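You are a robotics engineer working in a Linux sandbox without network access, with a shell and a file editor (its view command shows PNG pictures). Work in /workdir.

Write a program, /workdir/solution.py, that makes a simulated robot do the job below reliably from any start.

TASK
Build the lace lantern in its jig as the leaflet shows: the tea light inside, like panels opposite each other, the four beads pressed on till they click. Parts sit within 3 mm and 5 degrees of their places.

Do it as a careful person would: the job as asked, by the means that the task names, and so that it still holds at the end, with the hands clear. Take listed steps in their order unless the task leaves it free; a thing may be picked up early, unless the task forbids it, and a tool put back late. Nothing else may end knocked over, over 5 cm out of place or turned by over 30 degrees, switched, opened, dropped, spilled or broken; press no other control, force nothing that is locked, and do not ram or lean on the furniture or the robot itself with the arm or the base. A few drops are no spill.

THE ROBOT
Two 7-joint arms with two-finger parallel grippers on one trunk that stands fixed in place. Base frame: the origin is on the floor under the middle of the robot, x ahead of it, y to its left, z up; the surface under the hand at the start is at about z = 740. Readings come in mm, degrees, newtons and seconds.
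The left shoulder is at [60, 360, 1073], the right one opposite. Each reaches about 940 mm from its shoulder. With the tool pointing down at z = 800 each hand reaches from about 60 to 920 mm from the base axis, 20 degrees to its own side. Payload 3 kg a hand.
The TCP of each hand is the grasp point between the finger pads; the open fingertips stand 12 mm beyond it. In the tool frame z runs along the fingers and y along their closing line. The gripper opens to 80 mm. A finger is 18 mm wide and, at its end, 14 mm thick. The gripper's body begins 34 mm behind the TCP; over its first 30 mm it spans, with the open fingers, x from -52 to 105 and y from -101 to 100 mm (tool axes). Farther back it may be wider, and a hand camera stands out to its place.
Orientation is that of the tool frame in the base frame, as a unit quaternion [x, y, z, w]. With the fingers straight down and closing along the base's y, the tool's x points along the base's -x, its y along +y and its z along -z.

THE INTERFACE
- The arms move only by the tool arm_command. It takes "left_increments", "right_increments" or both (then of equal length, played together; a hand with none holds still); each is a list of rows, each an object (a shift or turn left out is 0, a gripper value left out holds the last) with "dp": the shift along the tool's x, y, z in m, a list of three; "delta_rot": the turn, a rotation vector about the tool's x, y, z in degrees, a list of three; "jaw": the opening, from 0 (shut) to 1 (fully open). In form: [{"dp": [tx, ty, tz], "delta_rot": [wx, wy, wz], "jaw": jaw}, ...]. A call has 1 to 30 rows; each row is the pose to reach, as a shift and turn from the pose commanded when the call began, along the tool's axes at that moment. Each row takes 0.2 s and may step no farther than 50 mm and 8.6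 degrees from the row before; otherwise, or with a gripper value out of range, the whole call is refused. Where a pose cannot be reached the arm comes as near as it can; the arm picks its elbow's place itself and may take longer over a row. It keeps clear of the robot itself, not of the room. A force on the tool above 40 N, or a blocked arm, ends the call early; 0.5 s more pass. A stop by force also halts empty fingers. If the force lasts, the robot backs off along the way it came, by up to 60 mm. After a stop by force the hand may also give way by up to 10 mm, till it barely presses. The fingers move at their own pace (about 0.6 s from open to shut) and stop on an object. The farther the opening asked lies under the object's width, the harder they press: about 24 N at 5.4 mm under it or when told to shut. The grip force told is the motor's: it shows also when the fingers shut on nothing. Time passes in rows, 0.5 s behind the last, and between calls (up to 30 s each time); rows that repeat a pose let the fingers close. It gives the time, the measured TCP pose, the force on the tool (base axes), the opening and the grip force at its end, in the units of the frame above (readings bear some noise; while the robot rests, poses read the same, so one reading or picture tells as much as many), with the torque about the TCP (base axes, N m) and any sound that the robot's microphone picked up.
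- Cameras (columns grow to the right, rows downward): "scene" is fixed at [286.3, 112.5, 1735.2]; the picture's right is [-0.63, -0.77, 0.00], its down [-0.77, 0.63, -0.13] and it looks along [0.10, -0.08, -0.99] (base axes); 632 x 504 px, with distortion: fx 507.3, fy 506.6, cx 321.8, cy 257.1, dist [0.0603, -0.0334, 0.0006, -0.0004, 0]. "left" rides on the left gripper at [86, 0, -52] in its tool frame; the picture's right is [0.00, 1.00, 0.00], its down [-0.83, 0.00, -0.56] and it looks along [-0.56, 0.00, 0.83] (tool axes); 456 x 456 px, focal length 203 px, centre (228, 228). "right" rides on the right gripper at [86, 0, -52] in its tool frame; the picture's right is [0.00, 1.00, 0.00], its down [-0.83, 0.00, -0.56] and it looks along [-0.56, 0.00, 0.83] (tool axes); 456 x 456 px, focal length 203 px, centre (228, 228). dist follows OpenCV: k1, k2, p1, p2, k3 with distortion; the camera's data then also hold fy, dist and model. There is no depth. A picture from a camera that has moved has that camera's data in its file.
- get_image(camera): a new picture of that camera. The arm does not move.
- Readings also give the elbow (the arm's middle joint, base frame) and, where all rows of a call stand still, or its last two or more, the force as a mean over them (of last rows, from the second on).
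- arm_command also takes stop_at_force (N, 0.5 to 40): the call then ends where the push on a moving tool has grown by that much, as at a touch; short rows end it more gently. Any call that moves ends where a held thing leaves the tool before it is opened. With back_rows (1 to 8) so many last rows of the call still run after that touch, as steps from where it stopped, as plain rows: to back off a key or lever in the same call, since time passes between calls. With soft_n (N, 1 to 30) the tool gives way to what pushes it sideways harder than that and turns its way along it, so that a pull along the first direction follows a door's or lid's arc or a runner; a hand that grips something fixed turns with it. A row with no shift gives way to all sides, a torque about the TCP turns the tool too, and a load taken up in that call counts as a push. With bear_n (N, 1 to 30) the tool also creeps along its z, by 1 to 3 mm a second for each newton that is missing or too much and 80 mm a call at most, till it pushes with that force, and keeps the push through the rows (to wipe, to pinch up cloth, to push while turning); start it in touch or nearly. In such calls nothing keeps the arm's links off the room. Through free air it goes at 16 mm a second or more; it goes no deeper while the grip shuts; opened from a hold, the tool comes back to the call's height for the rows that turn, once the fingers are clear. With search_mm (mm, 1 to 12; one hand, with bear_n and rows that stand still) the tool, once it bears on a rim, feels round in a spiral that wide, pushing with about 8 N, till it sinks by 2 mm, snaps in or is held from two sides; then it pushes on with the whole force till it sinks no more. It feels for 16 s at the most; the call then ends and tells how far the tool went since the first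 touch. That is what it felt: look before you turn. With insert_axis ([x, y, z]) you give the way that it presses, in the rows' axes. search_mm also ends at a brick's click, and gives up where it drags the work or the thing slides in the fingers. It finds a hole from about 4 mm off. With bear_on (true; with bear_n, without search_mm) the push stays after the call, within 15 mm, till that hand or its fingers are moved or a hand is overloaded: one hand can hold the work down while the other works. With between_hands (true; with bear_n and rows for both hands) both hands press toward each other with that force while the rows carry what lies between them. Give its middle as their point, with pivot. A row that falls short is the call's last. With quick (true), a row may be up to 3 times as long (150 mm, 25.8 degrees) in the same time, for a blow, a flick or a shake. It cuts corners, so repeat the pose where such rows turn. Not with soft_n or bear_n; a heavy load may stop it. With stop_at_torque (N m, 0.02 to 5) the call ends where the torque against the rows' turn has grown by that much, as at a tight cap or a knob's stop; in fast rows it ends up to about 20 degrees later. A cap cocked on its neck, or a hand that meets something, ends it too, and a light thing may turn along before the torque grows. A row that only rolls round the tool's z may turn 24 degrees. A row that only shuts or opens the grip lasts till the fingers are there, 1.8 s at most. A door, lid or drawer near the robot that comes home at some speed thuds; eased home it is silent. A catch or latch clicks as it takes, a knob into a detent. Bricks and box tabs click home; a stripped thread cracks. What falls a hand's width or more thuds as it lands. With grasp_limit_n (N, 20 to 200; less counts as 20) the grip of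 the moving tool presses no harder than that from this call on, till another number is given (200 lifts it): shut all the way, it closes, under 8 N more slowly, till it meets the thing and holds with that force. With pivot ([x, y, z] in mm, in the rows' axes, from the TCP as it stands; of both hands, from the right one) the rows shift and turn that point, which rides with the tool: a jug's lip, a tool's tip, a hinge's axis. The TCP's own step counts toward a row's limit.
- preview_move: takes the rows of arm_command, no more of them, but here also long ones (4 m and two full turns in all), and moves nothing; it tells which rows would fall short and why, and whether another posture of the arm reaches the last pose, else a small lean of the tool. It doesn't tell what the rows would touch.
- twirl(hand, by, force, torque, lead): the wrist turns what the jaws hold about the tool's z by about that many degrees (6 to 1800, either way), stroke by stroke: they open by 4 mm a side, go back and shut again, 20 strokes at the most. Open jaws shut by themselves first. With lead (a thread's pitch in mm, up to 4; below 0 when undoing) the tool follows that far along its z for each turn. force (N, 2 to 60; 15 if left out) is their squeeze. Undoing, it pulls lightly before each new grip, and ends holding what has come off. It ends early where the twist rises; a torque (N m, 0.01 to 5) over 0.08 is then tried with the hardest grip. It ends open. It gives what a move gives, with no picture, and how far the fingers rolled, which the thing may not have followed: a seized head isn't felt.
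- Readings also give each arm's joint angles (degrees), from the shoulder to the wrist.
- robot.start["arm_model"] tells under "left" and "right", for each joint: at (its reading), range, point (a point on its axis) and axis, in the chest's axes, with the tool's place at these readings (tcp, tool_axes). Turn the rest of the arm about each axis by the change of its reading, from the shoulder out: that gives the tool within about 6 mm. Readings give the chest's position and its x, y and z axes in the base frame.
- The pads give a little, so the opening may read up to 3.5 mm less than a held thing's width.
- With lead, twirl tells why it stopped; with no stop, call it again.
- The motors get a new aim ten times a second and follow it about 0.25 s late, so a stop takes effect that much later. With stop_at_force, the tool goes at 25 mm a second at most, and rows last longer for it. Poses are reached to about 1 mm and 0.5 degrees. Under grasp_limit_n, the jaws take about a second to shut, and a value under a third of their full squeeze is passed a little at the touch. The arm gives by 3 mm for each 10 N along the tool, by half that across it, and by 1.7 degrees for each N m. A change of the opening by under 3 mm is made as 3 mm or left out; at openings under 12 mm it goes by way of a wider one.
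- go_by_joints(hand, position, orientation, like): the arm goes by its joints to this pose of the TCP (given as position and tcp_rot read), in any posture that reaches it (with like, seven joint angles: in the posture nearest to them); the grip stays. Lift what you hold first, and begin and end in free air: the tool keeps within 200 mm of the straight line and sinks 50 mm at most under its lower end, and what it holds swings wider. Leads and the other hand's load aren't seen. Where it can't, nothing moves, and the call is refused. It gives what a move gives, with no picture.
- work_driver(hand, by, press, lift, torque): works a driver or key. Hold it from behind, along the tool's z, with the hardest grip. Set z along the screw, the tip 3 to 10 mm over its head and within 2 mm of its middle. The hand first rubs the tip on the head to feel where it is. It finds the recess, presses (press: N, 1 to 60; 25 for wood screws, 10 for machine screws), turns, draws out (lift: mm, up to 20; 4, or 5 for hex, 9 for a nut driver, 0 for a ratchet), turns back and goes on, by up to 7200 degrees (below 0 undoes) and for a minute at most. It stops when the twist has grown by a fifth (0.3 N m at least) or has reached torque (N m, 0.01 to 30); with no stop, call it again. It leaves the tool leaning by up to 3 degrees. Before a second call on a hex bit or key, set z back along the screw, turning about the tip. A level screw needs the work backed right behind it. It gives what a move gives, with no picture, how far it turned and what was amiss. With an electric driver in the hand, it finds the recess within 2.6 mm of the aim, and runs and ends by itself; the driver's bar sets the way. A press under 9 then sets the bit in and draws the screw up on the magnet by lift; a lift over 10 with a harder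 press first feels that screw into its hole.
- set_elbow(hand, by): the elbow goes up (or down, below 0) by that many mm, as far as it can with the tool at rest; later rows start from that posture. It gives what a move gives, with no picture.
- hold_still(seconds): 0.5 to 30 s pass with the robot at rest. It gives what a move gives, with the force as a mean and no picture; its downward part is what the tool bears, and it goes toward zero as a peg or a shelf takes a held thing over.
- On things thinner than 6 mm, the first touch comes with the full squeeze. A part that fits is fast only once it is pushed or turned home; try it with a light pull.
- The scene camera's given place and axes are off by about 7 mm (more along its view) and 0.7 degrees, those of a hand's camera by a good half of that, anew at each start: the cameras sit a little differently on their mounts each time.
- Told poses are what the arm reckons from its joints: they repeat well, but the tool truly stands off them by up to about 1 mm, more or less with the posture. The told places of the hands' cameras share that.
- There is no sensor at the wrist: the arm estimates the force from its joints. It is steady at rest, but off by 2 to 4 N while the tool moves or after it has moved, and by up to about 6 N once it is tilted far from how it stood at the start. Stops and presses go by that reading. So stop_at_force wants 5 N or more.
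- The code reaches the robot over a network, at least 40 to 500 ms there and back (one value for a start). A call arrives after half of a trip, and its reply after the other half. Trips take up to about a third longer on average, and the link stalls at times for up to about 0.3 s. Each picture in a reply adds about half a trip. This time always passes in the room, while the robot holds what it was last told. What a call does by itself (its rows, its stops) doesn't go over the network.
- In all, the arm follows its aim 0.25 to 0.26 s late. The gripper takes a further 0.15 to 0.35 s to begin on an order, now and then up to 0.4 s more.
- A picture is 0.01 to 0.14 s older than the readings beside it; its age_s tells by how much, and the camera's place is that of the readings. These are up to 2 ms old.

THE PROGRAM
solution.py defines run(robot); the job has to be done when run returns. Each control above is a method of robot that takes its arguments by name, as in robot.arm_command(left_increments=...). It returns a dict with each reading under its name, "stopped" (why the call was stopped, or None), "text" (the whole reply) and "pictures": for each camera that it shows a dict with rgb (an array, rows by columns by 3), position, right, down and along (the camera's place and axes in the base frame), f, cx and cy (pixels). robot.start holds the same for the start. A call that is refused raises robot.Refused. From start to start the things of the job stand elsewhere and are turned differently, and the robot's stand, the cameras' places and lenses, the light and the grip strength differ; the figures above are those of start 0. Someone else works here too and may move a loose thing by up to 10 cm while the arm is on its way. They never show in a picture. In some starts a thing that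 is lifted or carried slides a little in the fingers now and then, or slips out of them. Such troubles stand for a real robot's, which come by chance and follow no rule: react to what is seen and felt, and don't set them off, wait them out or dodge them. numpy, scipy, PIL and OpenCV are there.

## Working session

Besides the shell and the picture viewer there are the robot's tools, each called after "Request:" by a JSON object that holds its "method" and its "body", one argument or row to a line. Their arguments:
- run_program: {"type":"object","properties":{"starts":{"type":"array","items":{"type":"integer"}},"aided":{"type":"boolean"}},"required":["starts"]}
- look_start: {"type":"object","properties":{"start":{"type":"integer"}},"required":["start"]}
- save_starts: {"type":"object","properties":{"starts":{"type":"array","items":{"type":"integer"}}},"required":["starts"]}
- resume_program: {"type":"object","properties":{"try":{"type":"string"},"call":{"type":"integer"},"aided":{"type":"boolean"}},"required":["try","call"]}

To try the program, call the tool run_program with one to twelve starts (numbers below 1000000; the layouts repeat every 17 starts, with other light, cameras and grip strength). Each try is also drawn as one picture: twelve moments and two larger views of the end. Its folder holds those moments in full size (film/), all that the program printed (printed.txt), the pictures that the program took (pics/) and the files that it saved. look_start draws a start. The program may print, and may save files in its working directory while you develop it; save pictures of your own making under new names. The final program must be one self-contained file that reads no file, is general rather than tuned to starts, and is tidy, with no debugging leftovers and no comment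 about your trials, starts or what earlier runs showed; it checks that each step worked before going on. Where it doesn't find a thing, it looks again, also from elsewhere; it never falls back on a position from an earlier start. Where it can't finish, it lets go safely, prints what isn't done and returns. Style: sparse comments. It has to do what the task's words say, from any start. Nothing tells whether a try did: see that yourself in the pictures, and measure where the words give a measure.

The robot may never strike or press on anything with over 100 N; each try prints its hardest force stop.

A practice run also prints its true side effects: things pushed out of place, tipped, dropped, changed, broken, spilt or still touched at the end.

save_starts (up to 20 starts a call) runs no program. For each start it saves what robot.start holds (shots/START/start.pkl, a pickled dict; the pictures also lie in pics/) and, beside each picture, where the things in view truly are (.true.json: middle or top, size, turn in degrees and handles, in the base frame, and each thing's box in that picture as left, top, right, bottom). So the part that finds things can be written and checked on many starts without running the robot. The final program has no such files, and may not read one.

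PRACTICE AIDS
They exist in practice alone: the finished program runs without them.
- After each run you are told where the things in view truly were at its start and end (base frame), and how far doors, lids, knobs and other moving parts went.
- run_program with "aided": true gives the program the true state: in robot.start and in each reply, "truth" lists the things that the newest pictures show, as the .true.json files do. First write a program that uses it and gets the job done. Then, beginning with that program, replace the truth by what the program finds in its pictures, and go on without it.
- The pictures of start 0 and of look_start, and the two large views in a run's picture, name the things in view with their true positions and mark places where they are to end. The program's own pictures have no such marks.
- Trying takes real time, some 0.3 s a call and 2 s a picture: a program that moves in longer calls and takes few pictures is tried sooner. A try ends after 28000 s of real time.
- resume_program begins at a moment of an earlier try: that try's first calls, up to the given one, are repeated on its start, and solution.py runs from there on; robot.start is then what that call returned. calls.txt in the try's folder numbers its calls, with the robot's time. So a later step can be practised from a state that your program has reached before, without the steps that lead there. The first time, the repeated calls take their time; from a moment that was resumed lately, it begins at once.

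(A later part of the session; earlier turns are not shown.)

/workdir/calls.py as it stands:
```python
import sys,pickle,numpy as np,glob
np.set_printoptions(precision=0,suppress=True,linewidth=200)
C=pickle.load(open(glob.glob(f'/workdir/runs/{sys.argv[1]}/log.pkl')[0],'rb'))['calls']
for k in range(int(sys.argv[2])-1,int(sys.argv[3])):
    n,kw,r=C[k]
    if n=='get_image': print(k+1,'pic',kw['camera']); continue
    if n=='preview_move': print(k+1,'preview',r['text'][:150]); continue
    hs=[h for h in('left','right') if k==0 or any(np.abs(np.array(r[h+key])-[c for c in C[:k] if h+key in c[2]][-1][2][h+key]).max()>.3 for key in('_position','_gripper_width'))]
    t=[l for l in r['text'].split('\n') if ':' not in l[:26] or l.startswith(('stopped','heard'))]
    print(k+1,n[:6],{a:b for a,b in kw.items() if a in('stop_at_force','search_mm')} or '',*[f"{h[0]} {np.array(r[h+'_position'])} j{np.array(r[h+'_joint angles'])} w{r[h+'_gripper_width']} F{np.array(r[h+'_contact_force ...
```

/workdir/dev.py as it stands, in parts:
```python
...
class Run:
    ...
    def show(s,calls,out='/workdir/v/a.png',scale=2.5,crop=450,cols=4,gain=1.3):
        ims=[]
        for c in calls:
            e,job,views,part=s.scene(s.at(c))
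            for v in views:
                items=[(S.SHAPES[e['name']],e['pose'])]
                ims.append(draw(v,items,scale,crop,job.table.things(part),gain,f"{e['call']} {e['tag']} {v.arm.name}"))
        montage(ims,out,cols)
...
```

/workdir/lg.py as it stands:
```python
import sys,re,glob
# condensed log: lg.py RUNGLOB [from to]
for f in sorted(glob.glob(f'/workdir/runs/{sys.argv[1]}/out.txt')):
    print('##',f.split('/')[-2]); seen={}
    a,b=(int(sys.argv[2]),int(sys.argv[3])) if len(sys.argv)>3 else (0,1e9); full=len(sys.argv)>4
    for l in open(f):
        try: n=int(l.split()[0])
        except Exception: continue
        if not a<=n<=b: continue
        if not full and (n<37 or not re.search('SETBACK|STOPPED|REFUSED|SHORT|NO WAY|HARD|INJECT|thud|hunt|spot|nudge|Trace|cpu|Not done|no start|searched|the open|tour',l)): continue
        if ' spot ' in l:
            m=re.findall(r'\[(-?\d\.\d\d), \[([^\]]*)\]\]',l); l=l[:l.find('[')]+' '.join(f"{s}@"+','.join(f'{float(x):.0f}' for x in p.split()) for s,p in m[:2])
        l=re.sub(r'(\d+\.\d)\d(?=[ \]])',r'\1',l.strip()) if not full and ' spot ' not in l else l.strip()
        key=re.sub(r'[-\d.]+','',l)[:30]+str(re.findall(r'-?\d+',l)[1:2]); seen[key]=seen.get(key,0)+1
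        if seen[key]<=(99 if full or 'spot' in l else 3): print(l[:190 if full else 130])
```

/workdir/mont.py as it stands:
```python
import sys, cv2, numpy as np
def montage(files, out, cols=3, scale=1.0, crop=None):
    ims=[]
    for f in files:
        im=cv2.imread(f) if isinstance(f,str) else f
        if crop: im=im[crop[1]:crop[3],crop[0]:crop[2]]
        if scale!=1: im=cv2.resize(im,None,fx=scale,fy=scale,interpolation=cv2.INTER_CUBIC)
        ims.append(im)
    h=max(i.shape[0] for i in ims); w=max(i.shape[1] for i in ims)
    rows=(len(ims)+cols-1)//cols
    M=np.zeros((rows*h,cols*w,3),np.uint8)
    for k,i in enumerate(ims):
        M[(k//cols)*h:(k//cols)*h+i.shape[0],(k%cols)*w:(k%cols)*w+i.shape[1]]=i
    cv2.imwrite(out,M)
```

```bash
cd /workdir; sed -n 1,260p src/f_job.py
```

```text
# The job

CAMERA = np.array([[0, -0.829, -0.559, 86], [1, 0, 0, 0], [0, -0.559, 0.829, -52], [0, 0, 0, 1]])
# How far beside the measured seat a part is offered, attempt by attempt.
PROBES = ((0, 0), (0, 0), (0, 1), (0, -1), (1.5, 0), (-1.5, 0), (0, 1.8), (0, -1.8))


def camera_on(target, distance, yaw, lean):
    """The tool pose from which the camera sees the target clear of the fingers."""
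    pose = tool_pose((0, 0, 0), yaw, lean)
    return at(*(target - placed(pose, CAMERA[:3, 3] + distance * np.array([-0.375, 0, 0.927])))) @ pose


class Job:
    def __init__(self, robot):
        self.robot, self.readings = robot, dict(robot.start)
        self.arms = [Arm(robot, self.readings, 'left', 1), Arm(robot, self.readings, 'right', -1)]
        self.table = Table()
        self.overview, self.vain_hunts, self.doubted = None, collections.Counter(), []

    def other(self, arm):
        return self.arms[arm is self.arms[0]]

    def look(self, arm):
        picture = self.robot.get_image(camera=arm.name)['pictures'][arm.name]
        return View(picture, arm, [(each, each.told @ hand_boxes(each.opening)) for each in self.arms])

    # Moving

    def move(self, arm, end, opening=80):
        """Takes a hand to a pose round everything else; an empty one takes the opening on the way."""
        opening = arm.opening if arm.load else opening
        for whim, margin in ((0, 15), (0, 7), (1, 12), (2, 7), (0, 3)):
            if apart(end, arm.pose) < 3 and abs(opening - arm.opening) < 4:
                return
            router = Router(arm, self.other(arm), self.table.obstacles(arm.load), max(opening, arm.opening), margin)
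            way = router.find(end, whim)
            if not way:
                continue
            with contextlib.suppress(Refusal):
                if way[0].cost:
                    arm.go(way[0].pose, step=30)
                for stop in way[1:]:
                    arm.swing(stop.pose, stop.joints, 3 * (margin < 15))
                if not arm.load and abs(opening - arm.opening) > 3:
                    arm.set_jaw(opening)
                if apart(end, arm.pose) > 3:
                    arm.go(end, step=30)
                return
        raise Setback('the arm finds no way there')

    def travel(self, arm, end, opening=80):
        self.move(self.other(arm), self.other(arm).home)
        self.move(arm, end, opening)

    def withdraw(self):
        """Takes both hands out of the way, the outer one first if it can."""
        outer, inner = sorted(self.arms, key=lambda arm: -arm.side * arm.pose[1, 3])
        with contextlib.suppress(Setback):
            self.move(outer, outer.home)
        self.move(inner, inner.home)
        self.move(outer, outer.home)
        return True

    def watch(self, holder, end):
        """Brings the idle hand to where it sees best how the part sits between the other hand's pads."""
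        arm, part, tool = self.other(holder), holder.load, holder.pose
        part.pose = tool @ holder.grip
        target = 0.7 * placed(part.pose, part.shape.middle * 0.5) + 0.3 * placed(end @ holder.grip, part.shape.middle * 0.5)
        poses = np.array([camera_on(target, distance, -yaw * arm.side, lean) for yaw in range(-15, 136, 15)
                          for distance, lean in ((240, 45), (270, 30), (290, 48), (320, 32), (380, 25))])
        poses = poses[np.isfinite(arm.strain(poses))]
        busy = holder.bodies(holder.postures(raised(end, np.linspace(0, (tool - end)[2, 3] + 10, 3)), holder.joints), 50)
        bodies, merits = arm.bodies(arm.postures(poses)), []
        poses = poses[(clearance(bodies, busy.reshape(-1, 4, 4), 60.0) > BERTH + 3) & (clearance(bodies, self.table.obstacles(part)) > 18)]
        for pose in poses:
            camera = Camera(pose @ CAMERA, np.r_[tool @ hand_boxes(holder.opening), pose @ hand_boxes(80)])
            points, _, _, length, gradient = camera.edges(part.shape, part.pose, self.table.things(part))
            slopes = jacobian(tool, points, gradient)[:, [0, 2, 4]]
            merits.append(np.linalg.slogdet(slopes.T * length @ slopes + np.eye(3))[1])
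        for k in np.argsort(merits - arm.strain(poses) / 4)[::-1][:8]:
            with contextlib.suppress(Setback):
                self.move(arm, poses[k])
                log('watch', merits[k], max(merits), untwist(poses[k] @ CAMERA)[:3], arm.joints.round())  #dbg
                if holder.reaches(end):
                    return
        self.move(arm, arm.home)

    # Looking round

    def tour(self, arm, stops):
        """Pictures from those of the poses that the arm gets to."""
        views = []
        for pose in stops:
            with contextlib.suppress(Setback):
                self.travel(arm, pose)
                views.append(self.look(arm))
        if len(views) < len(stops): log('tour', len(views), len(stops))  #dbg
        return views

    def views_of(self, target, distance):
        """Pictures of a place from several sides, from no nearer than the distance."""
        arm, obstacles, stops = self.arms[int(target[1] < 0)], self.table.obstacles(), []
        things = self.table.things()
        things = things[clearance(things[:, None], (at(*target) @ column(1, -1, 1))[None]) > 3]
        for yaw in (55, -5, -65, -125):
            poses = np.array([camera_on(target, distance + more, yaw * arm.side, lean)
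                              for more in (0, 40, 80, 130) for lean in (10, -10, 25)])
            poses = poses[np.isfinite(arm.strain(poses)) & (clearance(poses[:, None] @ hand_boxes(80), obstacles, 25.0) > 20)]
            eyes = (poses @ CAMERA)[:, :3, 3]
            stops += [pose for pose, eye in zip(poses, eyes) if first_hit(eye, (target - eye)[None], things)[0] > 1][:1]
        if len(stops) < 2:
            stops += [camera_on(target, 330, yaw * arm.side, -15) for yaw in (0, -90)]
        return self.tour(arm, stops)

    def find_base(self):
        """Looks down from above till two pictures agree on where the base is."""
        views, found = [], []
        for (x, y), arm in itertools.product(((540, 200), (470, 140), (620, 260)), self.arms):
            pose = inv(arm.kit) @ tool_pose((x, y * arm.side, 1120), 0, -20)
            arm.go(at(z=(pose - arm.pose)[2, 3]) @ arm.pose)
            arm.swing(pose, arm.postures(pose[None])[0])
            views.append(self.look(arm))
            found += [pose for pose in [base_in(views[-1])] if pose is not None]
            for one, other in itertools.combinations(found, 2):
                if apart(one, other) < 25 and arm is self.arms[1]:
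                    for each in self.arms:
                        each.kit = each.kit @ twist((untwist(one) + untwist(other)) / 2)
                    return views
        raise Setback('the base is not to be seen')

    def prepare(self):
        """Finds the base, calibrates each hand's camera on it and surveys the table."""
        self.table = Table()
        views = self.find_base()
        unknown = [box(-250, 150, -400, 400, MAT_Z, 115), box(150, 400, -400, 400, MAT_Z, 60), box(240, 400, -400, 400, 60, 240)]
        self.table.fixtures += unknown
        for arm in self.arms:
            stops = [tool_pose((x, y * arm.side, z), 0, lean) for x, y, z, lean in ((30, 230, 230, -20), (100, 165, 215, -34), (30, 90, 230, -20))]
            stops += [camera_on(np.zeros(3), 240, yaw * arm.side, lean) for yaw, lean in ((65, -5), (0, 20), (-70, -5))]
            stops += [camera_on(80 * UP, 300, -50 * arm.side, 30)]
            views += self.tour(arm, stops)
            own = [view for view in views if view.arm is arm]
            calibrate(arm, own)
            log('cal score', outline_score(BASE, np.eye(4)[None], own, 1.2))  #dbg
            if len(own) < 5 or outline_score(BASE, np.eye(4)[None], own, 1.2)[0] < 0.4:
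                raise Setback('the camera does not see the base well')
            log('cal', arm.name, untwist(arm.kit), untwist(arm.mount), [norm(v.own_error[:3, 3]).round(2) for v in views if v.arm is arm])  #dbg
        del self.table.fixtures[-len(unknown):]
        self.table.survey(views)
        for arm, idle in (self.arms, self.arms[::-1]):
            arm.bounds = np.r_[WALLS, grown(idle.bodies(idle.postures(idle.home[None]))[0], 15)]
        keep('survey', self, views)  #dbg
        return True

    def examine(self, name, place, hints=()):
        """The best match of a part in close looks at a place, if there is any."""
        radius = SHAPES[name].radius
        views = self.views_of(place, 110 + 2.5 * radius)
        hints = [pose for pose in hints if norm(placed(pose, SHAPES[name].middle) - place) < 2 * radius + 30]
        keep('examine', self, views, name=name, place=place, hints=hints)  #dbg
        return self.table.spot(name, views, around(place, 25 + radius), 1, True, hints)

    def sightings(self, name, leads, hints):
        """Matches of a missing part at the leads, and then all over the table from there outward."""
        for place in leads:
            yield from self.examine(name, place, hints)
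        for place in sorted(grid([-120, 110], [-280, -95, 95, 280], [10]), key=lambda place: norm(place - (leads + [UP])[0])):
            views = self.views_of(place, 260)
            keep('hunt', self, views, name=name, place=place)  #dbg
            for part in self.table.spot(name, views, around(place, 150), 2, True):
                yield from self.examine(name, part.middle, [part.pose])

    def admit(self, sightings):
        """Takes the first clear sighting of a part, or else the best fair one; tells whether there was one."""
        seen = self.table.ghosts = []
        for part in sightings:
            seen.append(part)
            if part.score > CLEAR + 0.03:
                break
        self.table.ghosts = []
        best = max(seen, key=lambda part: part.score, default=None)
        if not best or best.score < KINDS[best.name].least:
            return False
        best.sure = True
        self.table.parts.append(best)
        return True

    def take_stock(self, needed, seat):
        """Makes sure of doubtful parts and looks for missing ones, since they may lie in the way."""
        table, before = self.table, self.overview
        self.withdraw()
        self.overview = self.robot.get_image(camera='scene')['pictures']['scene']
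        for part in [part for part in table.parts if not part.sure]:
            table.parts.remove(part)
            if not self.admit(self.examine(part.name, part.middle, [part.pose])):
                table.forget(part)
        for name, kind in KINDS.items():
            while sum(part.name == name for part in table.parts) < kind.count and self.vain_hunts[name] < 1 + 2 * (name == needed):
                leads, hints, lost = [], [seat] * (name == needed), table.lost.pop(name, None)
                if lost and before:
                    vacated = grown(lost.pose @ lost.shape.boxes, 12)
                    leads = changed_places(before, self.overview, self.arms[0].kit, table.obstacles(), vacated)[:3]
                    leads += lost.trail + [lost.middle]
                    hints.append(lost.pose)
                    keep('leads', self, [], name=name, scenes=(before['number'], self.overview['number']), vacated=vacated)  #dbg
                log('hunt', name, *leads)  #dbg
                leads += [placed(seat, kind.shape.middle)] * (name == needed)
                self.vain_hunts[name] += not self.admit(self.sightings(name, leads, hints))

    def lantern_views(self):
        """A picture from each hand, tied to the base."""
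        views = [self.look(arm) for arm in self.arms]
        for view in views:
            anchor(view, self.table.things(self.table.base))
        return views

    # Taking a part

    def take(self, plan):
        """Looks at the part once more from just above, and grips it."""
        arm, part, table = plan.arm, plan.part, self.table
        log('plan', part.name, arm.name, plan.cost, plan.opening, part.middle, 'grip', untwist(inv(part.pose) @ plan.grasp)[:3], 'lean', np.degrees(np.arccos(-0.9999999 * np.array([plan.grasp[2, 2], (plan.goal @ inv(part.pose) @ plan.grasp)[2, 2]]))))  #dbg
        arm.mishaps.append(plan.grasp)
        self.travel(arm, hovering(plan.grasp), plan.opening)
        views = [self.look(arm)]
        score, pose = table.follow(part, views, 1.5)
        rest = at(*-part.pose[:2, 3], -ground(part.middle, table.mat)) @ part.pose
        nearby = resting_poses(part.shape, rest, views, around(part.middle, 40 + part.shape.radius), table.mat)
        nearby = search(part.shape, nearby, views, table.things(part))
        log('hover', part.score, score, untwist(pose @ inv(part.pose) @ at(*part.middle)) - np.r_[part.middle, 0, 0, 0], 'nearby', *[(s, (p - part.pose)[:3, 3]) for s, p in nearby])  #dbg
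        keep('hover', self, views, part=part, pose=pose)  #dbg
        if score < 0.4 * min(part.score, 0.6) or any(other > score + 0.15 and misfit(part.shape, there, pose)[1] > 4 for other, there in nearby):
            if all(norm(part.middle - place) > 4 for place in self.doubted):
                self.doubted.append(part.middle)
                table.forget(part)
                raise Setback('it is no longer where it was')
            pose = part.pose
        shift = placed(pose, part.shape.middle) - part.middle
        pose = at(*np.clip(shift[:2], -4, 4)) @ part.pose if part.shape.round or pose[2, 2] < 0.99 else pose
        grasp, part.pose = pose @ inv(part.pose) @ plan.grasp, pose
        arm.go(hovering(grasp))
        part.sure = False
        descent = [hovering(grasp, distance) for distance in (35, 30, 25, 20, 15, 10, 6, 4, 2.5, 1, 0)]
        if arm.play(descent, stop_at_force=8) and arm.pose[2, 3] > grasp[2, 3] + 2:
            raise Setback('the hand met something on the way down')
        arm.settle(np.zeros(3), grasp[:3, 3], 1.0, 1.0)
        if shortfall(plan.width):
            arm.lower(4.5, 5, 1)
        arm.set_jaw(0)
        log('grip', arm.opening, untwist(inv(grasp) @ arm.pose))  #dbg
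        if not max(plan.width - 4, 0.5) < arm.opening < plan.width + (2.5 if pose[2, 2] > 0.5 else 6):
            arm.set_jaw(plan.opening)
            raise Setback('the fingers did not get it')
        arm.pinch = inv(grasp) @ pose
        arm.grip = arm.squared(inv(arm.pose) @ pose)
        arm.load, arm.origin, part.sure = part, pose, True
        arm.mishaps.pop()
```

```bash
cd /workdir; sed -n 261,500p src/f_job.py
```

```text
    def carry(self, arm, pose):
        """Takes the held part to a pose."""
        arm.lift(16, 8)
        self.travel(arm, pose @ inv(arm.grip))

    def release(self, arm):
        arm.load.pose = arm.pose @ arm.grip
        arm.set_jaw(max(arm.opening + 12, 14))
        arm.lift(45)

    def put_down(self, arm, pose):
        """Sets the held part down outside the lantern."""
        part = arm.load
        self.carry(arm, at(z=40) @ pose)
        arm.lower(44, 6)
        if part.name == 'post' and (arm.pose @ arm.grip - pose)[2, 3] > 6:
            arm.feel_in()
        self.release(arm)
        part.sure = False

    def move_into_the_open(self, part, seat):
        """Tells whether the hand could get at the part."""
        plan = plan_into_the_open(self.arms, self.table, part, seat)
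        log('into the open', part.name, part.middle, plan and plan.cost)  #dbg
        if plan:
            self.take(plan)
            self.put_down(plan.arm, plan.goal)
        return bool(plan)

    def nudge(self, part):
        """Pushes a part out of a corner where the fingers cannot close on it; tells whether there was a way."""
        plan = plan_nudge(self.arms, self.table, part)
        part.sure = False
        if plan:
            arm, opening, start, end, pose = plan
            log('nudge', part.name, part.middle, arm.name, opening, untwist(start), end[:3, 3], placed(pose, part.shape.middle))  #dbg
            arm.mishaps.append(start)
            self.travel(arm, at(z=40) @ start, opening)
            if arm.play(arm.path(start, step=5), stop_at_force=7):
                raise Setback('the hand met something')
            if 'panel' in part.name:
                arm.lower(5, 5, 1)
            shift = (end - start)[:3, 3]
            if not arm.play(arm.path(at(*shift) @ arm.pose, step=3), stop_at_force=9):
                part.pose = pose
            arm.go(at(*UP - 3 * unit(shift)) @ arm.pose)
            arm.lift(45)
        return bool(plan)

    def make_room(self):
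        """Moves a part that the lantern would hem in, if the hand can get at one; tells whether it did."""
        for name in TOPPING:
            seat = dict(STEPS)[name]
            for part in self.table.loose(name):
                if part.hemmed is None:
                    part.hemmed = hemmed_in(self.arms, self.table, part, seat)
                if part.hemmed and self.move_into_the_open(part, seat):
                    return True
        return False

    # Setting it in

    def measure(self, arm):
        part, tool = arm.load, arm.pose
        part.pose = tool @ arm.grip
        near, far = views = self.lantern_views()[::arm.side]
        self.table.tie_to_frame(near, far)
        part.pose = tool @ at(y=(near.pose - near.reckoned)[:3, 3] @ tool[:3, 1]) @ arm.squared(arm.grip)
        part.pose = self.table.held_pose(part, tool, views)
        keep('measure', self, views, part=part, pose=part.pose, tool=tool, grip=arm.grip)  #dbg
        arm.grip = inv(tool) @ part.pose
        return views

    def start_panel(self, arm, goal, side):
        """One lower corner into its groove, then the other, so that the panel's length need not fit at once."""
        def tool(x, z, tilt):
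            return goal @ at(side * (37.5 + x), 0, POST_TOP + z, 0, side * tilt) @ at(-side * 37.5) @ inv(arm.grip)
        start, corner = tool(-1.2, 2.5, 3.5), placed(arm.grip, [side * 15, 0, 0])
        arm.go(at(z=2) @ start, start)
        arm.settle(corner, placed(start, corner), 0.4, 1.0)
        stops = [tool(-1.2, -2, 3.5), tool(1, -2.5, 3.5), tool(1, -8, 3.5), tool(0, -14, 0)]
        return not arm.play(arm.path(*stops, step=1.6, turn=0.9), stop_at_force=5)

    def insert(self, arm, goal, attempt):
        """Lowers the held part into its seat; tells whether it went all the way."""
        name, depth = arm.load.name, KINDS[arm.load.name].depth

        def height():
            return (arm.pose @ arm.grip)[2, 3] - goal[2, 3] - shortfall(arm.opening)
        arm.snapped = False
        if 'panel' in name:
            if not self.start_panel(arm, goal, np.sign(goal[:3, 0] @ arm.pose[:3, 0]) * (-1) ** attempt):
                log('no start', height())  #dbg
                return False
            arm.lower(height() - 5, 10, 4)
            arm.lower(min(height(), 8) + 4, 7)
        else:
            arm.go(at(z=depth + 3) @ goal @ inv(arm.grip))
            arm.settle(arm.grip[:3, 3], goal[:3, 3] + (depth + 3) * UP, 0.4, 1.0)
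            arm.lower(height() + 5, 6)
        log('height', height())  #dbg
        if name in ('post', 'bead') and height() > 6 and not arm.snapped:
            arm.feel_in()
            log('searched', height(), untwist(inv(goal) @ arm.pose @ arm.grip))  #dbg
        if name == 'bead':
            for force in (20, 30):
                if height() < 6 and not arm.snapped:
                    arm.lower(0.4 * force + 2, force)
                    log('pressed', height(), arm.snapped)  #dbg
            return arm.snapped or height() < 3
        return height() < min(depth / 2, 4)

    def set_in(self, arm, seat):
        """Carries the held part over its seat, measures it there and sets it in."""
        part, kind = arm.load, KINDS[arm.load.name]
        self.carry(arm, at(z=kind.depth + 32) @ seat)
        self.watch(arm, at(z=shortfall(arm.opening)) @ seat @ inv(arm.grip))
        for attempt, aside in enumerate(PROBES):
            self.measure(arm)
            seat = misfit(part.shape, part.pose, seat)[0]
            arm.go(at(z=kind.depth + 7) @ seat @ inv(arm.grip))
            goal = self.table.goal(part, seat, self.measure(arm))
            if self.insert(arm, goal @ at(*aside), attempt):
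                return
            arm.lift(seat[2, 3] + kind.depth + 20 - (arm.pose @ arm.grip)[2, 3], 10)
        raise Setback('it would not go in')

    def press_home(self, arm, part):
        """Pushes a bead that sits on its pin, or a panel that stands in its grooves, home with the fingertips."""
        bead, heading = part.name == 'bead', np.degrees(np.arctan2(*part.pose[1::-1, 1]))
        top = placed(part.pose, 2 * part.shape.middle)
        tips = np.array([tool_pose(top + (17 if bead else 17 + shortfall(75)) * UP, heading + yaw) for yaw in range(0, 360, 45 if bead else 180)])
        tip = tips[np.argmin(arm.strain(tips))]
        self.travel(arm, at(z=20) @ tip, 0)
        arm.go(tip, step=8)
        for force in (20, 32) if bead else (7,):
            if not arm.snapped:
                arm.lower(arm.pose[2, 3] - top[2] - 12 + 0.4 * force, force)
        arm.lift(45)

    def fetch(self, name, seat):
        """Takes the handiest part of a kind, and gives the plan for it; or else makes one handier."""
        table, loose = self.table, self.table.loose(name)
        if not loose:
            raise Setback('it is not to be found')
        for part in loose:
            if 'panel' in name and part.pose[2, 2] < 0.99:
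                ends = part.pose, part.pose @ at(z=96, pitch=180)
                part.pose = min(ends, key=lambda pose: (best_plan(self.arms, part, pose, seat, table.obstacles(part)).cost, -pose[2, 2]))
        plans = [best_plan(self.arms, part, part.pose, seat, table.obstacles(part)) for part in loose]
        plan = min(plans, key=lambda plan: plan.cost + apart(at(*plan.part.middle), at(*seat[:3, 3])) / 100 * (name == 'bead') - 100 * plan.part.in_the_way)
        if plan.cost > (8 if name == 'bead' else 15) and self.move_into_the_open(plan.part, seat):
            return None
        if np.isinf(plan.cost):
            if any(self.nudge(part) for part in loose):
                return None
            raise Setback('the hand cannot get at it')
        self.take(plan)
        return plan

    def fit_part(self, name, seat, attempt):
        """One try at a step; tells whether it is done."""
        table, kind = self.table, KINDS[name]
        self.take_stock(name, seat)
        for part in table.loose(name):
            if np.less(misfit(part.shape, part.pose, seat)[1:], (2.0, 3.0)).all() and name != 'bead':
                part.seat = seat
                return True
        if name in WALLING and attempt < 8 and self.make_room():
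            return False
        plan = self.fetch(name, seat)
        if not plan:
            return False
        arm, part = plan.arm, plan.part
        arm.mishaps.append(plan.goal @ inv(arm.grip))
        self.set_in(arm, plan.goal)
        arm.mishaps.pop()
        self.release(arm)
        part.pose, part.sure = plan.goal, False
        if shortfall(plan.width) or (name == 'bead' and not arm.snapped):
            self.press_home(arm, part)
        part.seat = plan.goal
        views = self.lantern_views()
        score = table.check(part, views)
        log('placed', score)  #dbg
        keep('placed', self, views, part=part, pose=part.pose)  #dbg
        part.sure = arm.snapped if name == 'bead' else score > 0.7 * kind.least
        if not part.sure:
            raise Setback('it does not sit in its place')
        return True

    def free_the_hands(self):
        """Gives up on what has been dropped, and puts back what is still held."""
        for arm in self.arms:
            if arm.load and arm.dropped:
                arm.load.pose, arm.load.trail = arm.origin, [arm.pose[:3, 3] * (1, 1, 0)]
                self.table.forget(arm.load)
                arm.load = None
            if arm.load:
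                self.put_down(arm, arm.origin)

    def let_go(self):
        """Sets what is still held on whatever is under it."""
        for arm in self.arms:
            with contextlib.suppress(Setback):
                if arm.load:
                    arm.lower(arm.pose[2, 3] - TABLE_Z, 6, 4)
                    self.release(arm)
            arm.load = None

    def persist(self, title, step):
        """Tries a step until it is done; tells whether it is."""
        log('==', title, self.readings['time_s'])  #dbg
        troubles = collections.Counter()
        for attempt in range(24):
            try:
                self.free_the_hands()
                if step(attempt):
                    return True
            except (Setback, ValueError, IndexError) as trouble:
                log('SETBACK', title, trouble if isinstance(trouble, Setback) else _tb.format_exc()[-600:])  #dbg
                print(f'{title}: {trouble}')
                troubles[str(trouble)] += 1
                if troubles[str(trouble)] == 5:
                    break
        return False

    def build(self):
        steps = list(STEPS)
        if self.persist('survey', lambda attempt: self.prepare()):
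            while steps and self.persist(steps[0][0], functools.partial(self.fit_part, *steps[0])):
                del steps[0]
        if not self.persist('clearing the hands', lambda attempt: self.withdraw()):
            self.let_go()
        print('Not done: ' + ', '.join(name for name, _ in steps) if steps else 'The lantern is built.')


def run(robot):
    Job(robot).build()
```

```bash
cd /workdir; python3 lg.py '033_start107' 225 270 full | grep -v 'NO WAY' | cut -c1-260 | head -80; ls runs/033_start107 runs/033_start107/film
```

```text
## 033_start107
227 held 0.18 [-0.16 0.27 -0.37 0.25 0.01 -1.09] 0.25 [-0.69 0.02 -3.57 -0.08 4.02 -1.46]
230 held 0.17 [ 0.14 0.44 0.07 0.46 -0.07 -0.74] 0.18 [ 1.05 0.46 2.87 0.66 -2.72 -0.73]
230 check post 0.43 [ 0.39 0.19 0.23 -2.19 -0.06 -0.82]
230 check post 0.46 [ 0.21 -0.08 0.02 -0.06 0.24 -1.6 ]
234 height 4.39
237 held 0.25 [-0.01 0.18 0.28 0.22 0.17 -1.18] 0.24 [-0.89 -0.04 -6.91 -0.04 10.13 -1.33]
240 held 0.17 [ 0.22 0.22 0.35 0.39 -0.08 -0.9 ] 0.26 [ 0.35 0.02 -2.94 0.04 5.72 -1.23]
240 check post 0.46 [ 0.16 0.13 0.12 -1.44 0.24 -0.81]
240 check post 0.49 [ 0.05 -0.06 0.03 -0.14 0.25 -1.05]
243 no start 101.60
246 held 0.09 [-0. 0.53 0.09 0.47 -0.06 -0.4 ] 0.15 [ 0.2 0.54 4.46 0.9 -7.66 -0.2 ]
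248 SHORT right [ 22. 6. 12. 130. 0. 44. -57.]
248 SETBACK pink panel the arm fell short
267 spot pink panel 0.56@125,-29,-18,90,4,-11 0.19@88,-81,-18,0,0,86
267 into the open bead [-10.7 -84.79 -8.25] None
267 plan pink panel right 5.35 21 [ -28.92 -159.4 30.05] grip [ 0. -0. 86.5] lean [0.16 0.03]
270 hover 0.49 0.49 [ 0.49 -1.3 0.01 -0.01 0.4 0.09] nearby [0.44, [-0.29 22.31 0. ]]
runs/033_start107:
calls.txt
film
film.png
log.pkl
out.txt
pics
printed.txt
prof.out
solution.py

runs/033_start107/film:
00_0s.png
01_40s.png
02_93s.png
03_129s.png
04_162s.png
05_226s.png
06_270s.png
07_370s.png
08_453s.png
09_605s.png
10_635s.png
11_718s.png
```

```bash
cd /workdir; python3 calls.py 033_start107 232 252 | cut -c1-330; python3 lg.py '033_start105' | grep -v 'NO WAY' | cut -c1-220 | head -50
```

```text
232 arm_co {'stop_at_force': 5} r [498. -63. 933.] j[ 22.   8.  11. 132.   4.  39. -59.] w1.6 F[-1. -0.  1.] right joints allow a turn about the tool's z of: [180.0, -150.0]
233 arm_co {'stop_at_force': 10} r [499. -65. 854.] j[ 23.  18.  10. 133.   0.  29. -57.] w1.6 F[-1. -8.  4.] right joints allow a turn about the tool's z of: [220.0, -190.0]
234 arm_co {'stop_at_force': 7} r [499. -64. 853.] j[ 23.  18.  10. 133.   0.  28. -57.] w1.6 F[-1. -3.  1.] right joints allow a turn about the tool's z of: [220.0, -190.0] stopped in row 4 (right hand): the force on the tool changed by as much as was asked; the commanded pose now lies on the row's line, as
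235 arm_co  r [498. -64. 966.] j[ 21.   4.  12. 131.   4.  44. -59.] w1.6 F[-2. -1. -0.] right joints allow a turn about the tool's z of: [180.0, -150.0]
236 pic left
237 pic right
238 arm_co  r [498. -64. 954.] j[ 22.   5.  12. 132.   3.  41. -58.] w1.6 F[-2. -0.  1.] right joints allow a turn about the tool's z of: [180.0, -150.0]
239 pic left
240 pic right
241 arm_co  r [498. -59. 948.] j[ 21.   6.  12. 132.   6.  38. -60.] w1.6 F[ 0. -1.  1.] right joints allow a turn about the tool's z of: [180.0, -150.0]
242 arm_co  r [498. -59. 948.] j[ 21.   6.  12. 133.   6.  38. -60.] w1.6 F[ 0. -1.  1.] right joints allow a turn about the tool's z of: [180.0, -150.0]
243 arm_co {'stop_at_force': 5} r [499. -59. 947.] j[ 21.   6.  12. 133.   7.  38. -60.] w1.6 F[-0. -1.  2.] right joints allow a turn about the tool's z of: [180.0, -150.0] stopped in row 5 (right hand): the force on the tool changed by as much as was asked; the commanded pose now lies on the row's line, as
244 arm_co  r [499. -59. 964.] j[ 21.   4.  12. 132.   7.  40. -60.] w1.6 F[-2. -1.  0.] right joints allow a turn about the tool's z of: [180.0, -150.0]
245 pic left
246 pic right
247 arm_co  r [500. -63. 960.] j[ 21.   5.  12. 130.   3.  44. -58.] w1.6 F[-0. -1. 10.] right joints allow a turn about the tool's z of: [170.0, -150.0]
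248 arm_co  r [496. -65. 950.] j[ 22.   6.  12. 130.   0.  44. -57.] w1.6 F[-1. -0.  1.] right joints allow a turn about the tool's z of: [170.0, -150.0]
249 arm_co  r [496. -65. 966.] j[ 22.   4.  12. 130.   1.  46. -57.] w1.6 F[-1. -1. -0.] right joints allow a turn about the tool's z of: [170.0, -150.0]
250 go_by_  l [ 434.  334. 1107.] j[  4. -32.  -0. 145.  -0.  68. -86.] w80.0 F[ 0. -1. -0.] r [496. -65. 966.] j[ 22.   4.  12. 130.   1.  46. -57.] w1.6 F[-2. -1.  0.] 
251 arm_co  l [ 434.  334. 1106.] j[  4. -32.  -0. 145.  -0.  68. -86.] w80.0 F[ 0. -1. -1.] r [ 496.  -65. 1071.] j[ 21.  -4.  12. 123.   3.  61. -58.] w1.6 F[-1.  0. -0.] right joints allow a turn about the tool's z of: [170.0, -150.0]
252 go_by_  l [ 434.  334. 1107.] j[  4. -32.  -0. 145.  -0.  68. -86.] w80.0 F[-1. -1. -1.] r [ 532. -224.  911.] j[ 12.   5.   4. 138.   4.  37. -77.] w1.6 F[-1. -0.  0.] 
## 033_start105
47 spot bead 0.41@-186,-206,-18,-0,0,-0 0.41@-186,-206,-18,-0,0,-0
56 spot bead 0.25@-199,-64,-26,-0,0,-0 0.25@-199,-64,-26,-0,0,-0
113 STOPPED left stopped in row 3 (left hand): it sank and bears again, or is held from two sides; the commanded pose is now th [ 
113 searched -0.9 [ 0.2 -0.7 -0.9 0.1 0.5 0.3]
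397 searched 9.3 [ 1.0 -3.5 9.3 0.2 -0.4 -0.8]
422 SETBACK bead it is no longer where it was
426 hunt bead [-153.9 -269.9 -18. ] [-194.3 -234.7 -26. ] [-185.8 -205.6 -8.2]
434 spot bead 0.52@-144,-253,-18,0,0,0 0.49@-144,-253,-18,0,0,0
445 STOPPED right stopped in row 1 (right hand): the force on the tool passed its limit at 40 N (the readings are from after the [
446 SETBACK bead the fingers did not get it
458 spot bead 0.56@-140,-251,-18,-0,0,-0 0.55@-140,-251,-18,-0,0,-0
584 cpu 110.4 284.38
```

View /workdir/runs/033_start107/film.png

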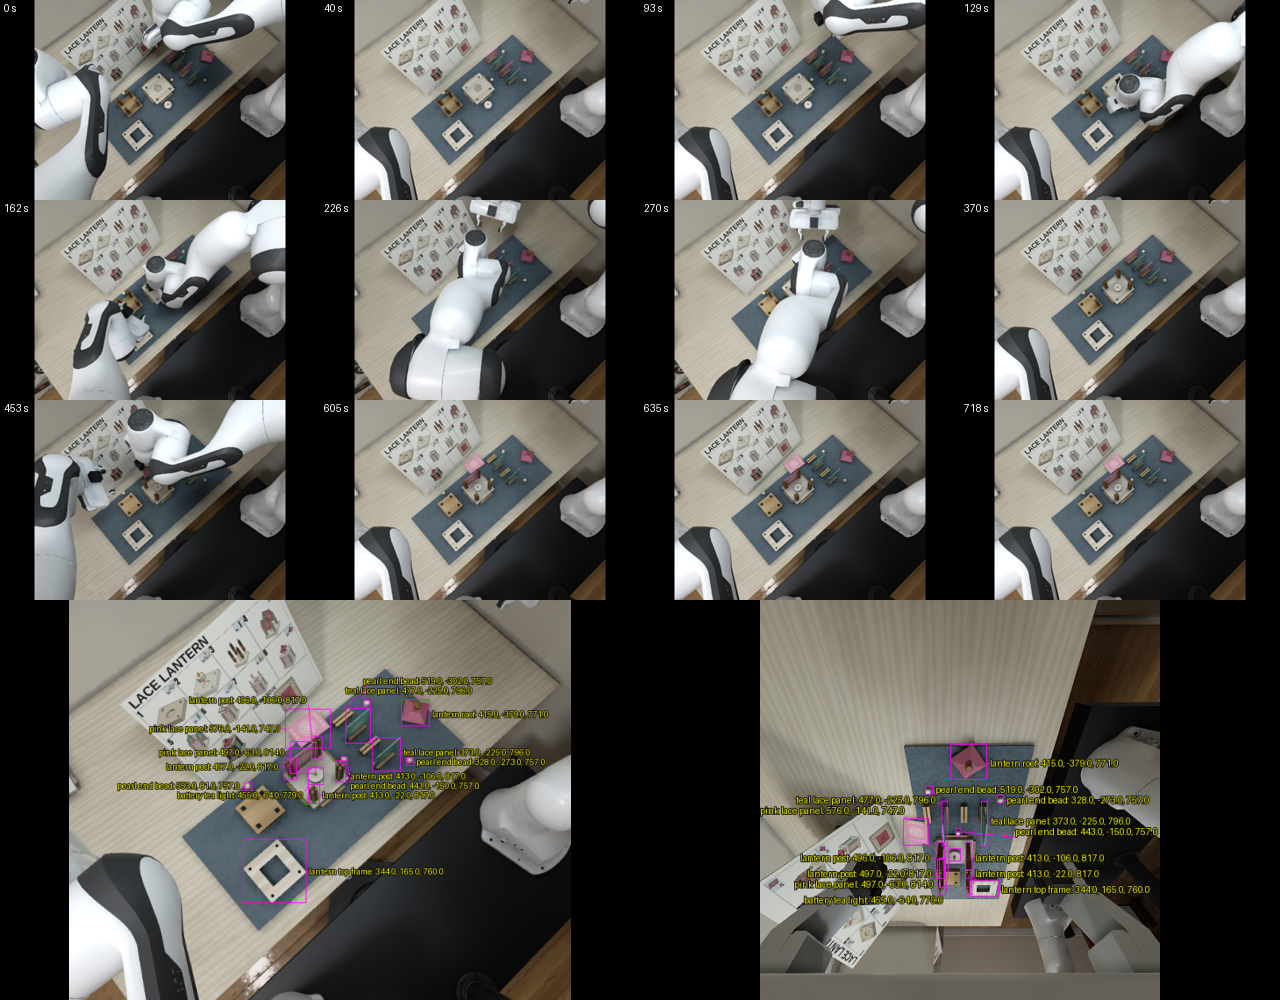

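```bash
cd /workdir; python3 lg.py '033_start107' 195 234 full | grep -v 'NO WAY' | cut -c1-260 | head -80; python3 calls.py 033_start107 252 268 | cut -c1-230;  python3 lg.py '033_start105' 434 450 full | grep -v 'NO WAY' | cut -c1-300; python3 calls.py 033_start105 438 447 | cut -c1-400; cat dev.py
```

```text
## 033_start107
196 held 0.43 [-0.04 -0.04 0.3 0.07 0.02 -0.22] 0.43 [-0.25 -0.02 0.41 0.06 0.13 -0.43]
203 height -0.11
207 check post 0.54 [ 0.06 0. -0.26 0.05 -0.04 -0.39]
207 placed 0.54
207 == pink panel 415.70
213 into the open bead [-10.7 -84.79 -8.25] None
213 plan pink panel right 1.91 21 [ 74.39 -159.75 29.58] grip [ 0. 0. 86.5] lean [0.58 0.03]
216 hover 0.51 0.55 [ 1.18 0.12 0.02 -0.21 -0.25 0.26] nearby [0.46, [-0.06 34.69 0.01]]
219 grip 1.60 [-0.87 -0.09 0.05 -0.48 0.02 -0.15]
224 watch 6.72 6.72 [112.36 262.82 213.46] [ 14. 6. 2. 125. 56. 64. -123.]
227 held 0.18 [-0.16 0.27 -0.37 0.25 0.01 -1.09] 0.25 [-0.69 0.02 -3.57 -0.08 4.02 -1.46]
230 held 0.17 [ 0.14 0.44 0.07 0.46 -0.07 -0.74] 0.18 [ 1.05 0.46 2.87 0.66 -2.72 -0.73]
230 check post 0.43 [ 0.39 0.19 0.23 -2.19 -0.06 -0.82]
230 check post 0.46 [ 0.21 -0.08 0.02 -0.06 0.24 -1.6 ]
234 height 4.39
252 go_by_  l [ 434.  334. 1107.] j[  4. -32.  -0. 145.  -0.  68. -86.] w80.0 F[-1. -1. -1.] r [ 532. -224.  911.] j[ 12.   5.   4. 138.   4.  37. -77.] w1.6 F[-1. -0.  0.] 
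253 arm_co  l [ 434.  335. 1106.] j[  4. -32.  -0. 145.  -0.  68. -86.] w80.0 F[ 0. -1. -2.] r [ 532. -223.  873.] j[ 16.  10.   0. 139.   4.  31. -78.] w1.6 F[-0. -1.  1.] right joints allow a turn about the tool's z of: [200.0, 
254 arm_co {'stop_at_force': 6} l [ 434.  334. 1106.] j[  4. -32.  -0. 145.  -0.  68. -86.] w80.0 F[ 0. -2. -1.] r [ 532. -223.  856.] j[ 16.  13.   0. 139.   4.  29. -78.] w1.6 F[-1. -1.  2.] right joints allow a turn about the t
255 arm_co  r [ 532. -223.  856.] j[ 16.  13.   0. 139.   4.  29. -78.] w14.6 F[-1. -1.  2.] right joints allow a turn about the tool's z of: [230.0, -140.0]
256 arm_co  r [ 532. -222.  901.] j[ 16.   7.   0. 138.   3.  36. -77.] w14.6 F[-1. -1.  1.] right joints allow a turn about the tool's z of: [200.0, -130.0]
257 go_by_  r [ 435. -464. 1106.] j[ -14.  -30.   -2.  143.   -1.   67. -105.] w14.6 F[-1. -1. -0.] 
258 arm_co  l [ 434.  334. 1106.] j[  4. -32.  -0. 145.  -0.  68. -86.] w80.0 F[ 0. -0. -1.] r [ 435. -464. 1106.] j[ -14.  -30.   -2.  143.   -1.   67. -105.] w79.4 F[-1. -2. -1.] right joints allow a turn about the tool's z of: 
259 pic scene
260 go_by_  r [ 506. -187. 1005.] j[ 20.  -8.   4. 138. -12.  48.  87.] w79.4 F[-1. -1.  1.] 
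261 pic right
262 go_by_  r [ 486. -228. 1005.] j[ 17. -16.   0. 150.  -3.  37.  15.] w79.4 F[-1. -0.  0.] 
263 pic right
264 go_by_  r [ 512. -265. 1005.] j[ 12. -12.  -2. 144.  12.  42. -63.] w79.4 F[-1. -0.  1.] 
265 pic right
266 go_by_  r [ 558. -261. 1005.] j[  14.    0.   -6.  128.   11.   57. -123.] w79.4 F[-1. -0.  1.] 
267 pic right
268 go_by_  r [ 426. -224.  874.] j[ 18.  -3.   2. 158.   1.  25. -70.] w79.4 F[-1. -1.  0.] 
## 033_start105
434 spot bead 0.52@-144,-253,-18,0,0,0 0.49@-144,-253,-18,0,0,0
434 plan bead right 3.06 34 [-143.94 -252.97 -8.11] grip [ 0. -0. 13.5] lean [0.05 0.03]
437 hover 0.52 0.41 [ 0.68 0.82 0.03 -0.05 0.02 -0. ] nearby [0.41, [0.7 0.85 0.03]]
445 STOPPED right stopped in row 1 (right hand): the force on the tool passed its limit at 40 N (the readings are from after the [-142.45 -250.92 -3.17]
445 grip 22.30 [-1.47 -0.09 -1.18 0.16 -0.21 0.24]
446 SETBACK bead the fingers did not get it
438 arm_co  r [ 410. -218.  800.] j[ 21.  10.   1. 159.  -1.  11. -38.] w34.6 F[-2.  2.  2.] right joints allow a turn about the tool's z of: [200.0, -220.0]
439 arm_co {'stop_at_force': 8} r [ 412. -217.  761.] j[ 22.  19.   0. 157.  -1.   4. -37.] w34.4 F[-1.  0.  5.] right joints allow a turn about the tool's z of: [210.0, -220.0]
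440 arm_co  r [ 410. -218.  761.] j[ 22.  19.   0. 157.  -1.   4. -37.] w34.6 F[-1.  0.  8.] right joints allow a turn about the tool's z of: [210.0, -220.0]
441 arm_co  right joints allow a turn about the tool's z of: [210.0, -220.0]
442 arm_co  right joints allow a turn about the tool's z of: [210.0, -220.0]
443 arm_co  right joints allow a turn about the tool's z of: [210.0, -220.0]
444 arm_co  right joints allow a turn about the tool's z of: [210.0, -220.0]
445 arm_co  l [ 534.  435. 1104.] j[ -9. -13.  -0. 128.  -0.  65. -99.] w80.0 F[-0.  1.  2.] r [ 411. -216.  761.] j[ 22.  19.   0. 157.  -1.   4. -37.] w22.3 F[0. 0. 5.] right joints allow a turn about the tool's z of: [200.0, -220.0] stopped in row 1 (right hand): the force on the tool passed its limit at 40 N (the readings are from after the stop); the commanded pos
446 arm_co  r [ 411. -216.  761.] j[ 22.  19.   0. 157.  -1.   4. -36.] w34.4 F[1. 1. 2.] right joints allow a turn about the tool's z of: [200.0, -220.0]
447 arm_co  r [ 412. -217.  801.] j[ 21.  10.   1. 159.  -1.  11. -36.] w34.4 F[1. 1. 1.] right joints allow a turn about the tool's z of: [200.0, -220.0]
import os
os.environ.update(OMP_NUM_THREADS="1",OPENBLAS_NUM_THREADS="1")
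import sys, types, pickle, glob, time, numpy as np, cv2
from mont import montage
np.set_printoptions(precision=2,suppress=True,linewidth=220)
def source(): return ''.join(open(f).read() for f in sorted(glob.glob('/workdir/src/*.py')))
S=types.ModuleType('S'); open('/workdir/built.py','w').write(source()); exec(compile(source(),'/workdir/built.py','exec'),S.__dict__)
def load(run): return pickle.load(open(f'/workdir/runs/{run}/log.pkl','rb'))
def draw(view,items,scale=3,crop=None,boxes=None,gain=1.0,label=None,rot=True):
    im=cv2.resize(np.clip(view.rgb[...,::-1]*gain,0,255).astype(np.uint8),None,fx=scale,fy=scale,interpolation=cv2.INTER_CUBIC)
    allp=[]
    for shape,T in items:
        P,g,off,w=S.edge_matches(view,shape,T,np.zeros((0,4,4)) if boxes is None else boxes,1.5)
        uv=view.pixels(view.local(P)).T; allp.append(view.pixels(view.local(S.placed(T,shape.points))).T)
        for q,o,ww in zip(uv,off,w):
            cv2.circle(im,tuple(np.round(((q+.5)*scale-.5)*16).astype(int)),16,(0,255,0) if abs(o)<.6 and ww>.05 else (0,0,255),-1,cv2.LINE_AA,4)
    if crop:
        a=allp[0]; c=((a.min(0)+a.max(0))/2*scale).astype(int); c=np.clip(c,crop//2,im.shape[0]-crop//2)
        im=im[c[1]-crop//2:c[1]+crop//2,c[0]-crop//2:c[0]+crop//2]
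    im=cv2.rotate(im,cv2.ROTATE_180) if rot else im.copy()
    if label: cv2.putText(im,label,(4,14),0,0.45,(0,255,255),1)
    return im
class A:
    def __init__(s,n): s.name=n; s.kit=S.at(550,0,766); s.mount=np.eye(4); s.offset=np.zeros(3); s.told=np.eye(4); s.birch=np.array([0.03,-0.09])
def oldview(entry,arms):
    tag,h,pic,st=entry; hands=[]
    for n,a in arms.items():
        T=S.at(*st[n+'_position']); T[:3,:3]=S.Rotation.from_quat(st[n+'_tcp_rot']).as_matrix()
        hands.append((a,T@S.hand_boxes(st[n+'_gripper_width'])))
    v=S.View(pic,arms[h],hands); v.tag=tag; v.st=st
    v.tool=S.at(*st[h+'_position']); v.tool[:3,:3]=S.Rotation.from_quat(st[h+'_tcp_rot']).as_matrix()
    v.lever=v.told[:3,3]-v.tool[:3,3]
    return v
NONE=np.zeros((0,4,4))

KIND={'post':'post','pink lace':'pink panel','teal lace':'teal panel','tea light':'tea light','frame':'frame','roof':'roof','bead':'bead'}
def truth_parts(tr,B):
    out=[]
    for t in tr:
        k=[v for n,v in KIND.items() if n in t['name']]
        if not k: continue
        k=k[0]; c=np.array(t['centre'])-B; z=t['foot_top_z'][0]-B[2]+(12 if k=='post' else 0)
        out.append((k,S.at(c[0],c[1],z,t['yaw'])))
    return out
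def setup(n):
    L=load(f'011_start{n}'); B,d=pickle.load(open('/workdir/cal11.pkl','rb'))[n]; arms={h:A(h) for h in d}
    for h in d: arms[h].__dict__.update(d[h])
    V=[oldview(l,arms) for l in L]
    for v in V[:14]: S.anchor(v,NONE)
    tr={}
    for l in L[:14]:
        for t in l[3]['truth']: tr[(t['name'],tuple(t['centre']))]=t
    return B,arms,V,truth_parts(tr.values(),B)
def arms0():
    arms={h:A(h) for h in('left','right')}
    arms['right'].kit=S.at(503.6,-15.2,766.4,-.35); arms['right'].mount=S.twist([3.3,2.1,-6.9,-.28,0,-.28])
    arms['left'].kit=S.at(502.5,-13.5,765.3,-.23); arms['left'].mount=S.twist([1.4,1.45,5.14,.18,-.03,.35])
    return arms
S.log=lambda *a: None; S.keep=lambda *a,**k: None
class Run:
    def __init__(s,run):
        s.dir=glob.glob(f'/workdir/runs/{run}')[0]; d=pickle.load(open(s.dir+'/log.pkl','rb')); s.kept,s.calls=d['kept'],d['calls']
        fs=sorted((f for f in glob.glob(s.dir+'/pics/*.png') if not f.split('/')[-1].startswith('000')),key=lambda f:int(f.split('/')[-1].split('_')[0]))
        ns=[k+1 for k,c in enumerate(s.calls) if c[2]['pictures']]; assert len(ns)==len(fs),(len(ns),len(fs)); s.files=dict(zip(ns,fs))
    def pic(s,number,cam):
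        p=dict(s.calls[number-1][2]['pictures'][cam]); p['rgb']=cv2.imread(s.files[number])[...,::-1]; p['number']=number; return p
    def scene(s,k):
        e=s.kept[k] if isinstance(k,(int,np.integer)) else k
        job=S.Job.__new__(S.Job); job.readings=pickle.load(open('/workdir/shots/0/start.pkl','rb'))
        for c in s.calls[:e['call']]:
            if c[0]!='get_image' and c[0]!='preview_move': job.readings.update(c[2])
        job.arms=[S.Arm(None,job.readings,n,a['side']) for n,a in e['arms'].items()]
        for a in job.arms: a.__dict__.update(e['arms'][a.name])
        arms={a.name:a for a in job.arms}; views=[]
        for v in e['views']:
            w=S.View(s.pic(v['number'],v['arm']),arms[v['arm']],[(arms[n],h) for n,h in v['hands']]); w.locate(S.untwist(v['own_error'])); views.append(w)
        t=job.table=S.Table(); t.parts=[S.Part(*p) for p in e['parts']]; t.base=t.parts[0]; t.fixtures=list(e['fixtures']); t.mat=e['mat']
        return e,job,views,(t.parts[e['part']] if e['part'] is not None else None)
    def at(s,call): return min(range(len(s.kept)),key=lambda k:abs(s.kept[k]['call']-call))
    def show(s,calls,out='/workdir/v/a.png',scale=2.5,crop=450,cols=4,gain=1.3):
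        ims=[]
        for c in calls:
            e,job,views,part=s.scene(s.at(c))
            for v in views:
                items=[(S.SHAPES[e['name']],e['pose'])]
                ims.append(draw(v,items,scale,crop,job.table.things(part),gain,f"{e['call']} {e['tag']} {v.arm.name}"))
        montage(ims,out,cols)
def wire(view,boxes,scale=3,centre=None,crop=500,gain=1.1,col=(0,255,0)):
    im=cv2.resize(np.clip(view.rgb[...,::-1]*gain,0,255).astype(np.uint8),None,fx=scale,fy=scale,interpolation=cv2.INTER_CUBIC)
    C=S.grid([-1,1],[-1,1],[-1,1]); px=lambda P:(view.pixels(view.local(P)).T+.5)*scale-.5
    for b in boxes:
        W=S.placed(b,C); q=px(W); z=S.placed(np.linalg.inv(view.pose),W)[:,2]
        for i in range(8):
            for j in range(i):
                if abs(C[i]-C[j]).sum()==2 and min(z[i],z[j])>10: cv2.line(im,tuple((q[i]*16).astype(int)),tuple((q[j]*16).astype(int)),col,1,cv2.LINE_AA,4)
    if centre is not None:
        c=np.clip(px(np.array([centre]))[0].astype(int),crop//2,im.shape[0]-crop//2); im=im[c[1]-crop//2:c[1]+crop//2,c[0]-crop//2:c[0]+crop//2]
    return cv2.rotate(im,cv2.ROTATE_180)
def truth_job(n):
    import json
    tr={}
    for f in glob.glob(f'/workdir/shots/{n}/pics/*.true.json'):
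        d=json.load(open(f)); d=d if isinstance(d,list) else d.get('things',d.get('truth'))
        for t in d: tr[(t['name'],tuple(t['centre']))]=t
    tr=list(tr.values()); B=np.array([t['centre'] for t in tr if 'frame' in t['name']][0],float)+[110,-230,0]; B[2]=766
    class Rb: start=pickle.load(open(f'/workdir/shots/{n}/start.pkl','rb'))
    J=S.Job(Rb); J.leaf=(172,0); ly=0; T=J.table; T.mat=S.box(-188.5,108.5,-348,348,-26,-18)
    for a in J.arms: a.kit=S.at(*B)
    for t in tr:
        c=np.array(t['centre'])-B
        if 'leaflet' in t['name']:
            yaw=t['yaw']+90; x=c[0]+np.tan(np.radians(yaw))*c[1]-np.tan(np.radians(30))*(c[2]+26)/np.cos(np.radians(yaw))
            J.leaf=x-LEAF,yaw; ly=c[1]-np.sin(np.radians(yaw))*100
    T.fixtures.append(S.at(J.leaf[0],0,-26,J.leaf[1],30)@S.at(y=ly)@S.box(0,60,-235,235,-40,305))
    for k,Q in truth_parts(tr,B):
        if k=='bead' and Q[2,3]<-26.6: Q=S.at(Q[0,3],Q[1,3],-18,{6:153,10:0}.get(n,int(c[1]*7)%360),90)@S.at(z=-9.8)
        if k in('bead','roof','tea light','frame'): T.parts.append(S.Part(k,Q))
    T.parts+=[S.Part('post',S.at(x,y,-4)) for x in (0,60) for y in (130,190)]+[S.Part(k+' panel',S.at(x,-160,-18,90)) for k,x in (('teal',-81),('pink',-29),('teal',23),('pink',75))]
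    T.note_holders(); return J
LEAF=27
```

```bash
cd /workdir; cat > t58.py <<'E'
from dev import *
R=Run('033_start107')
R.show([227,230,237,240,246],scale=3,crop=500,cols=4,gain=1.3)
E
python3 t58.py
```

```text
(no output)
```

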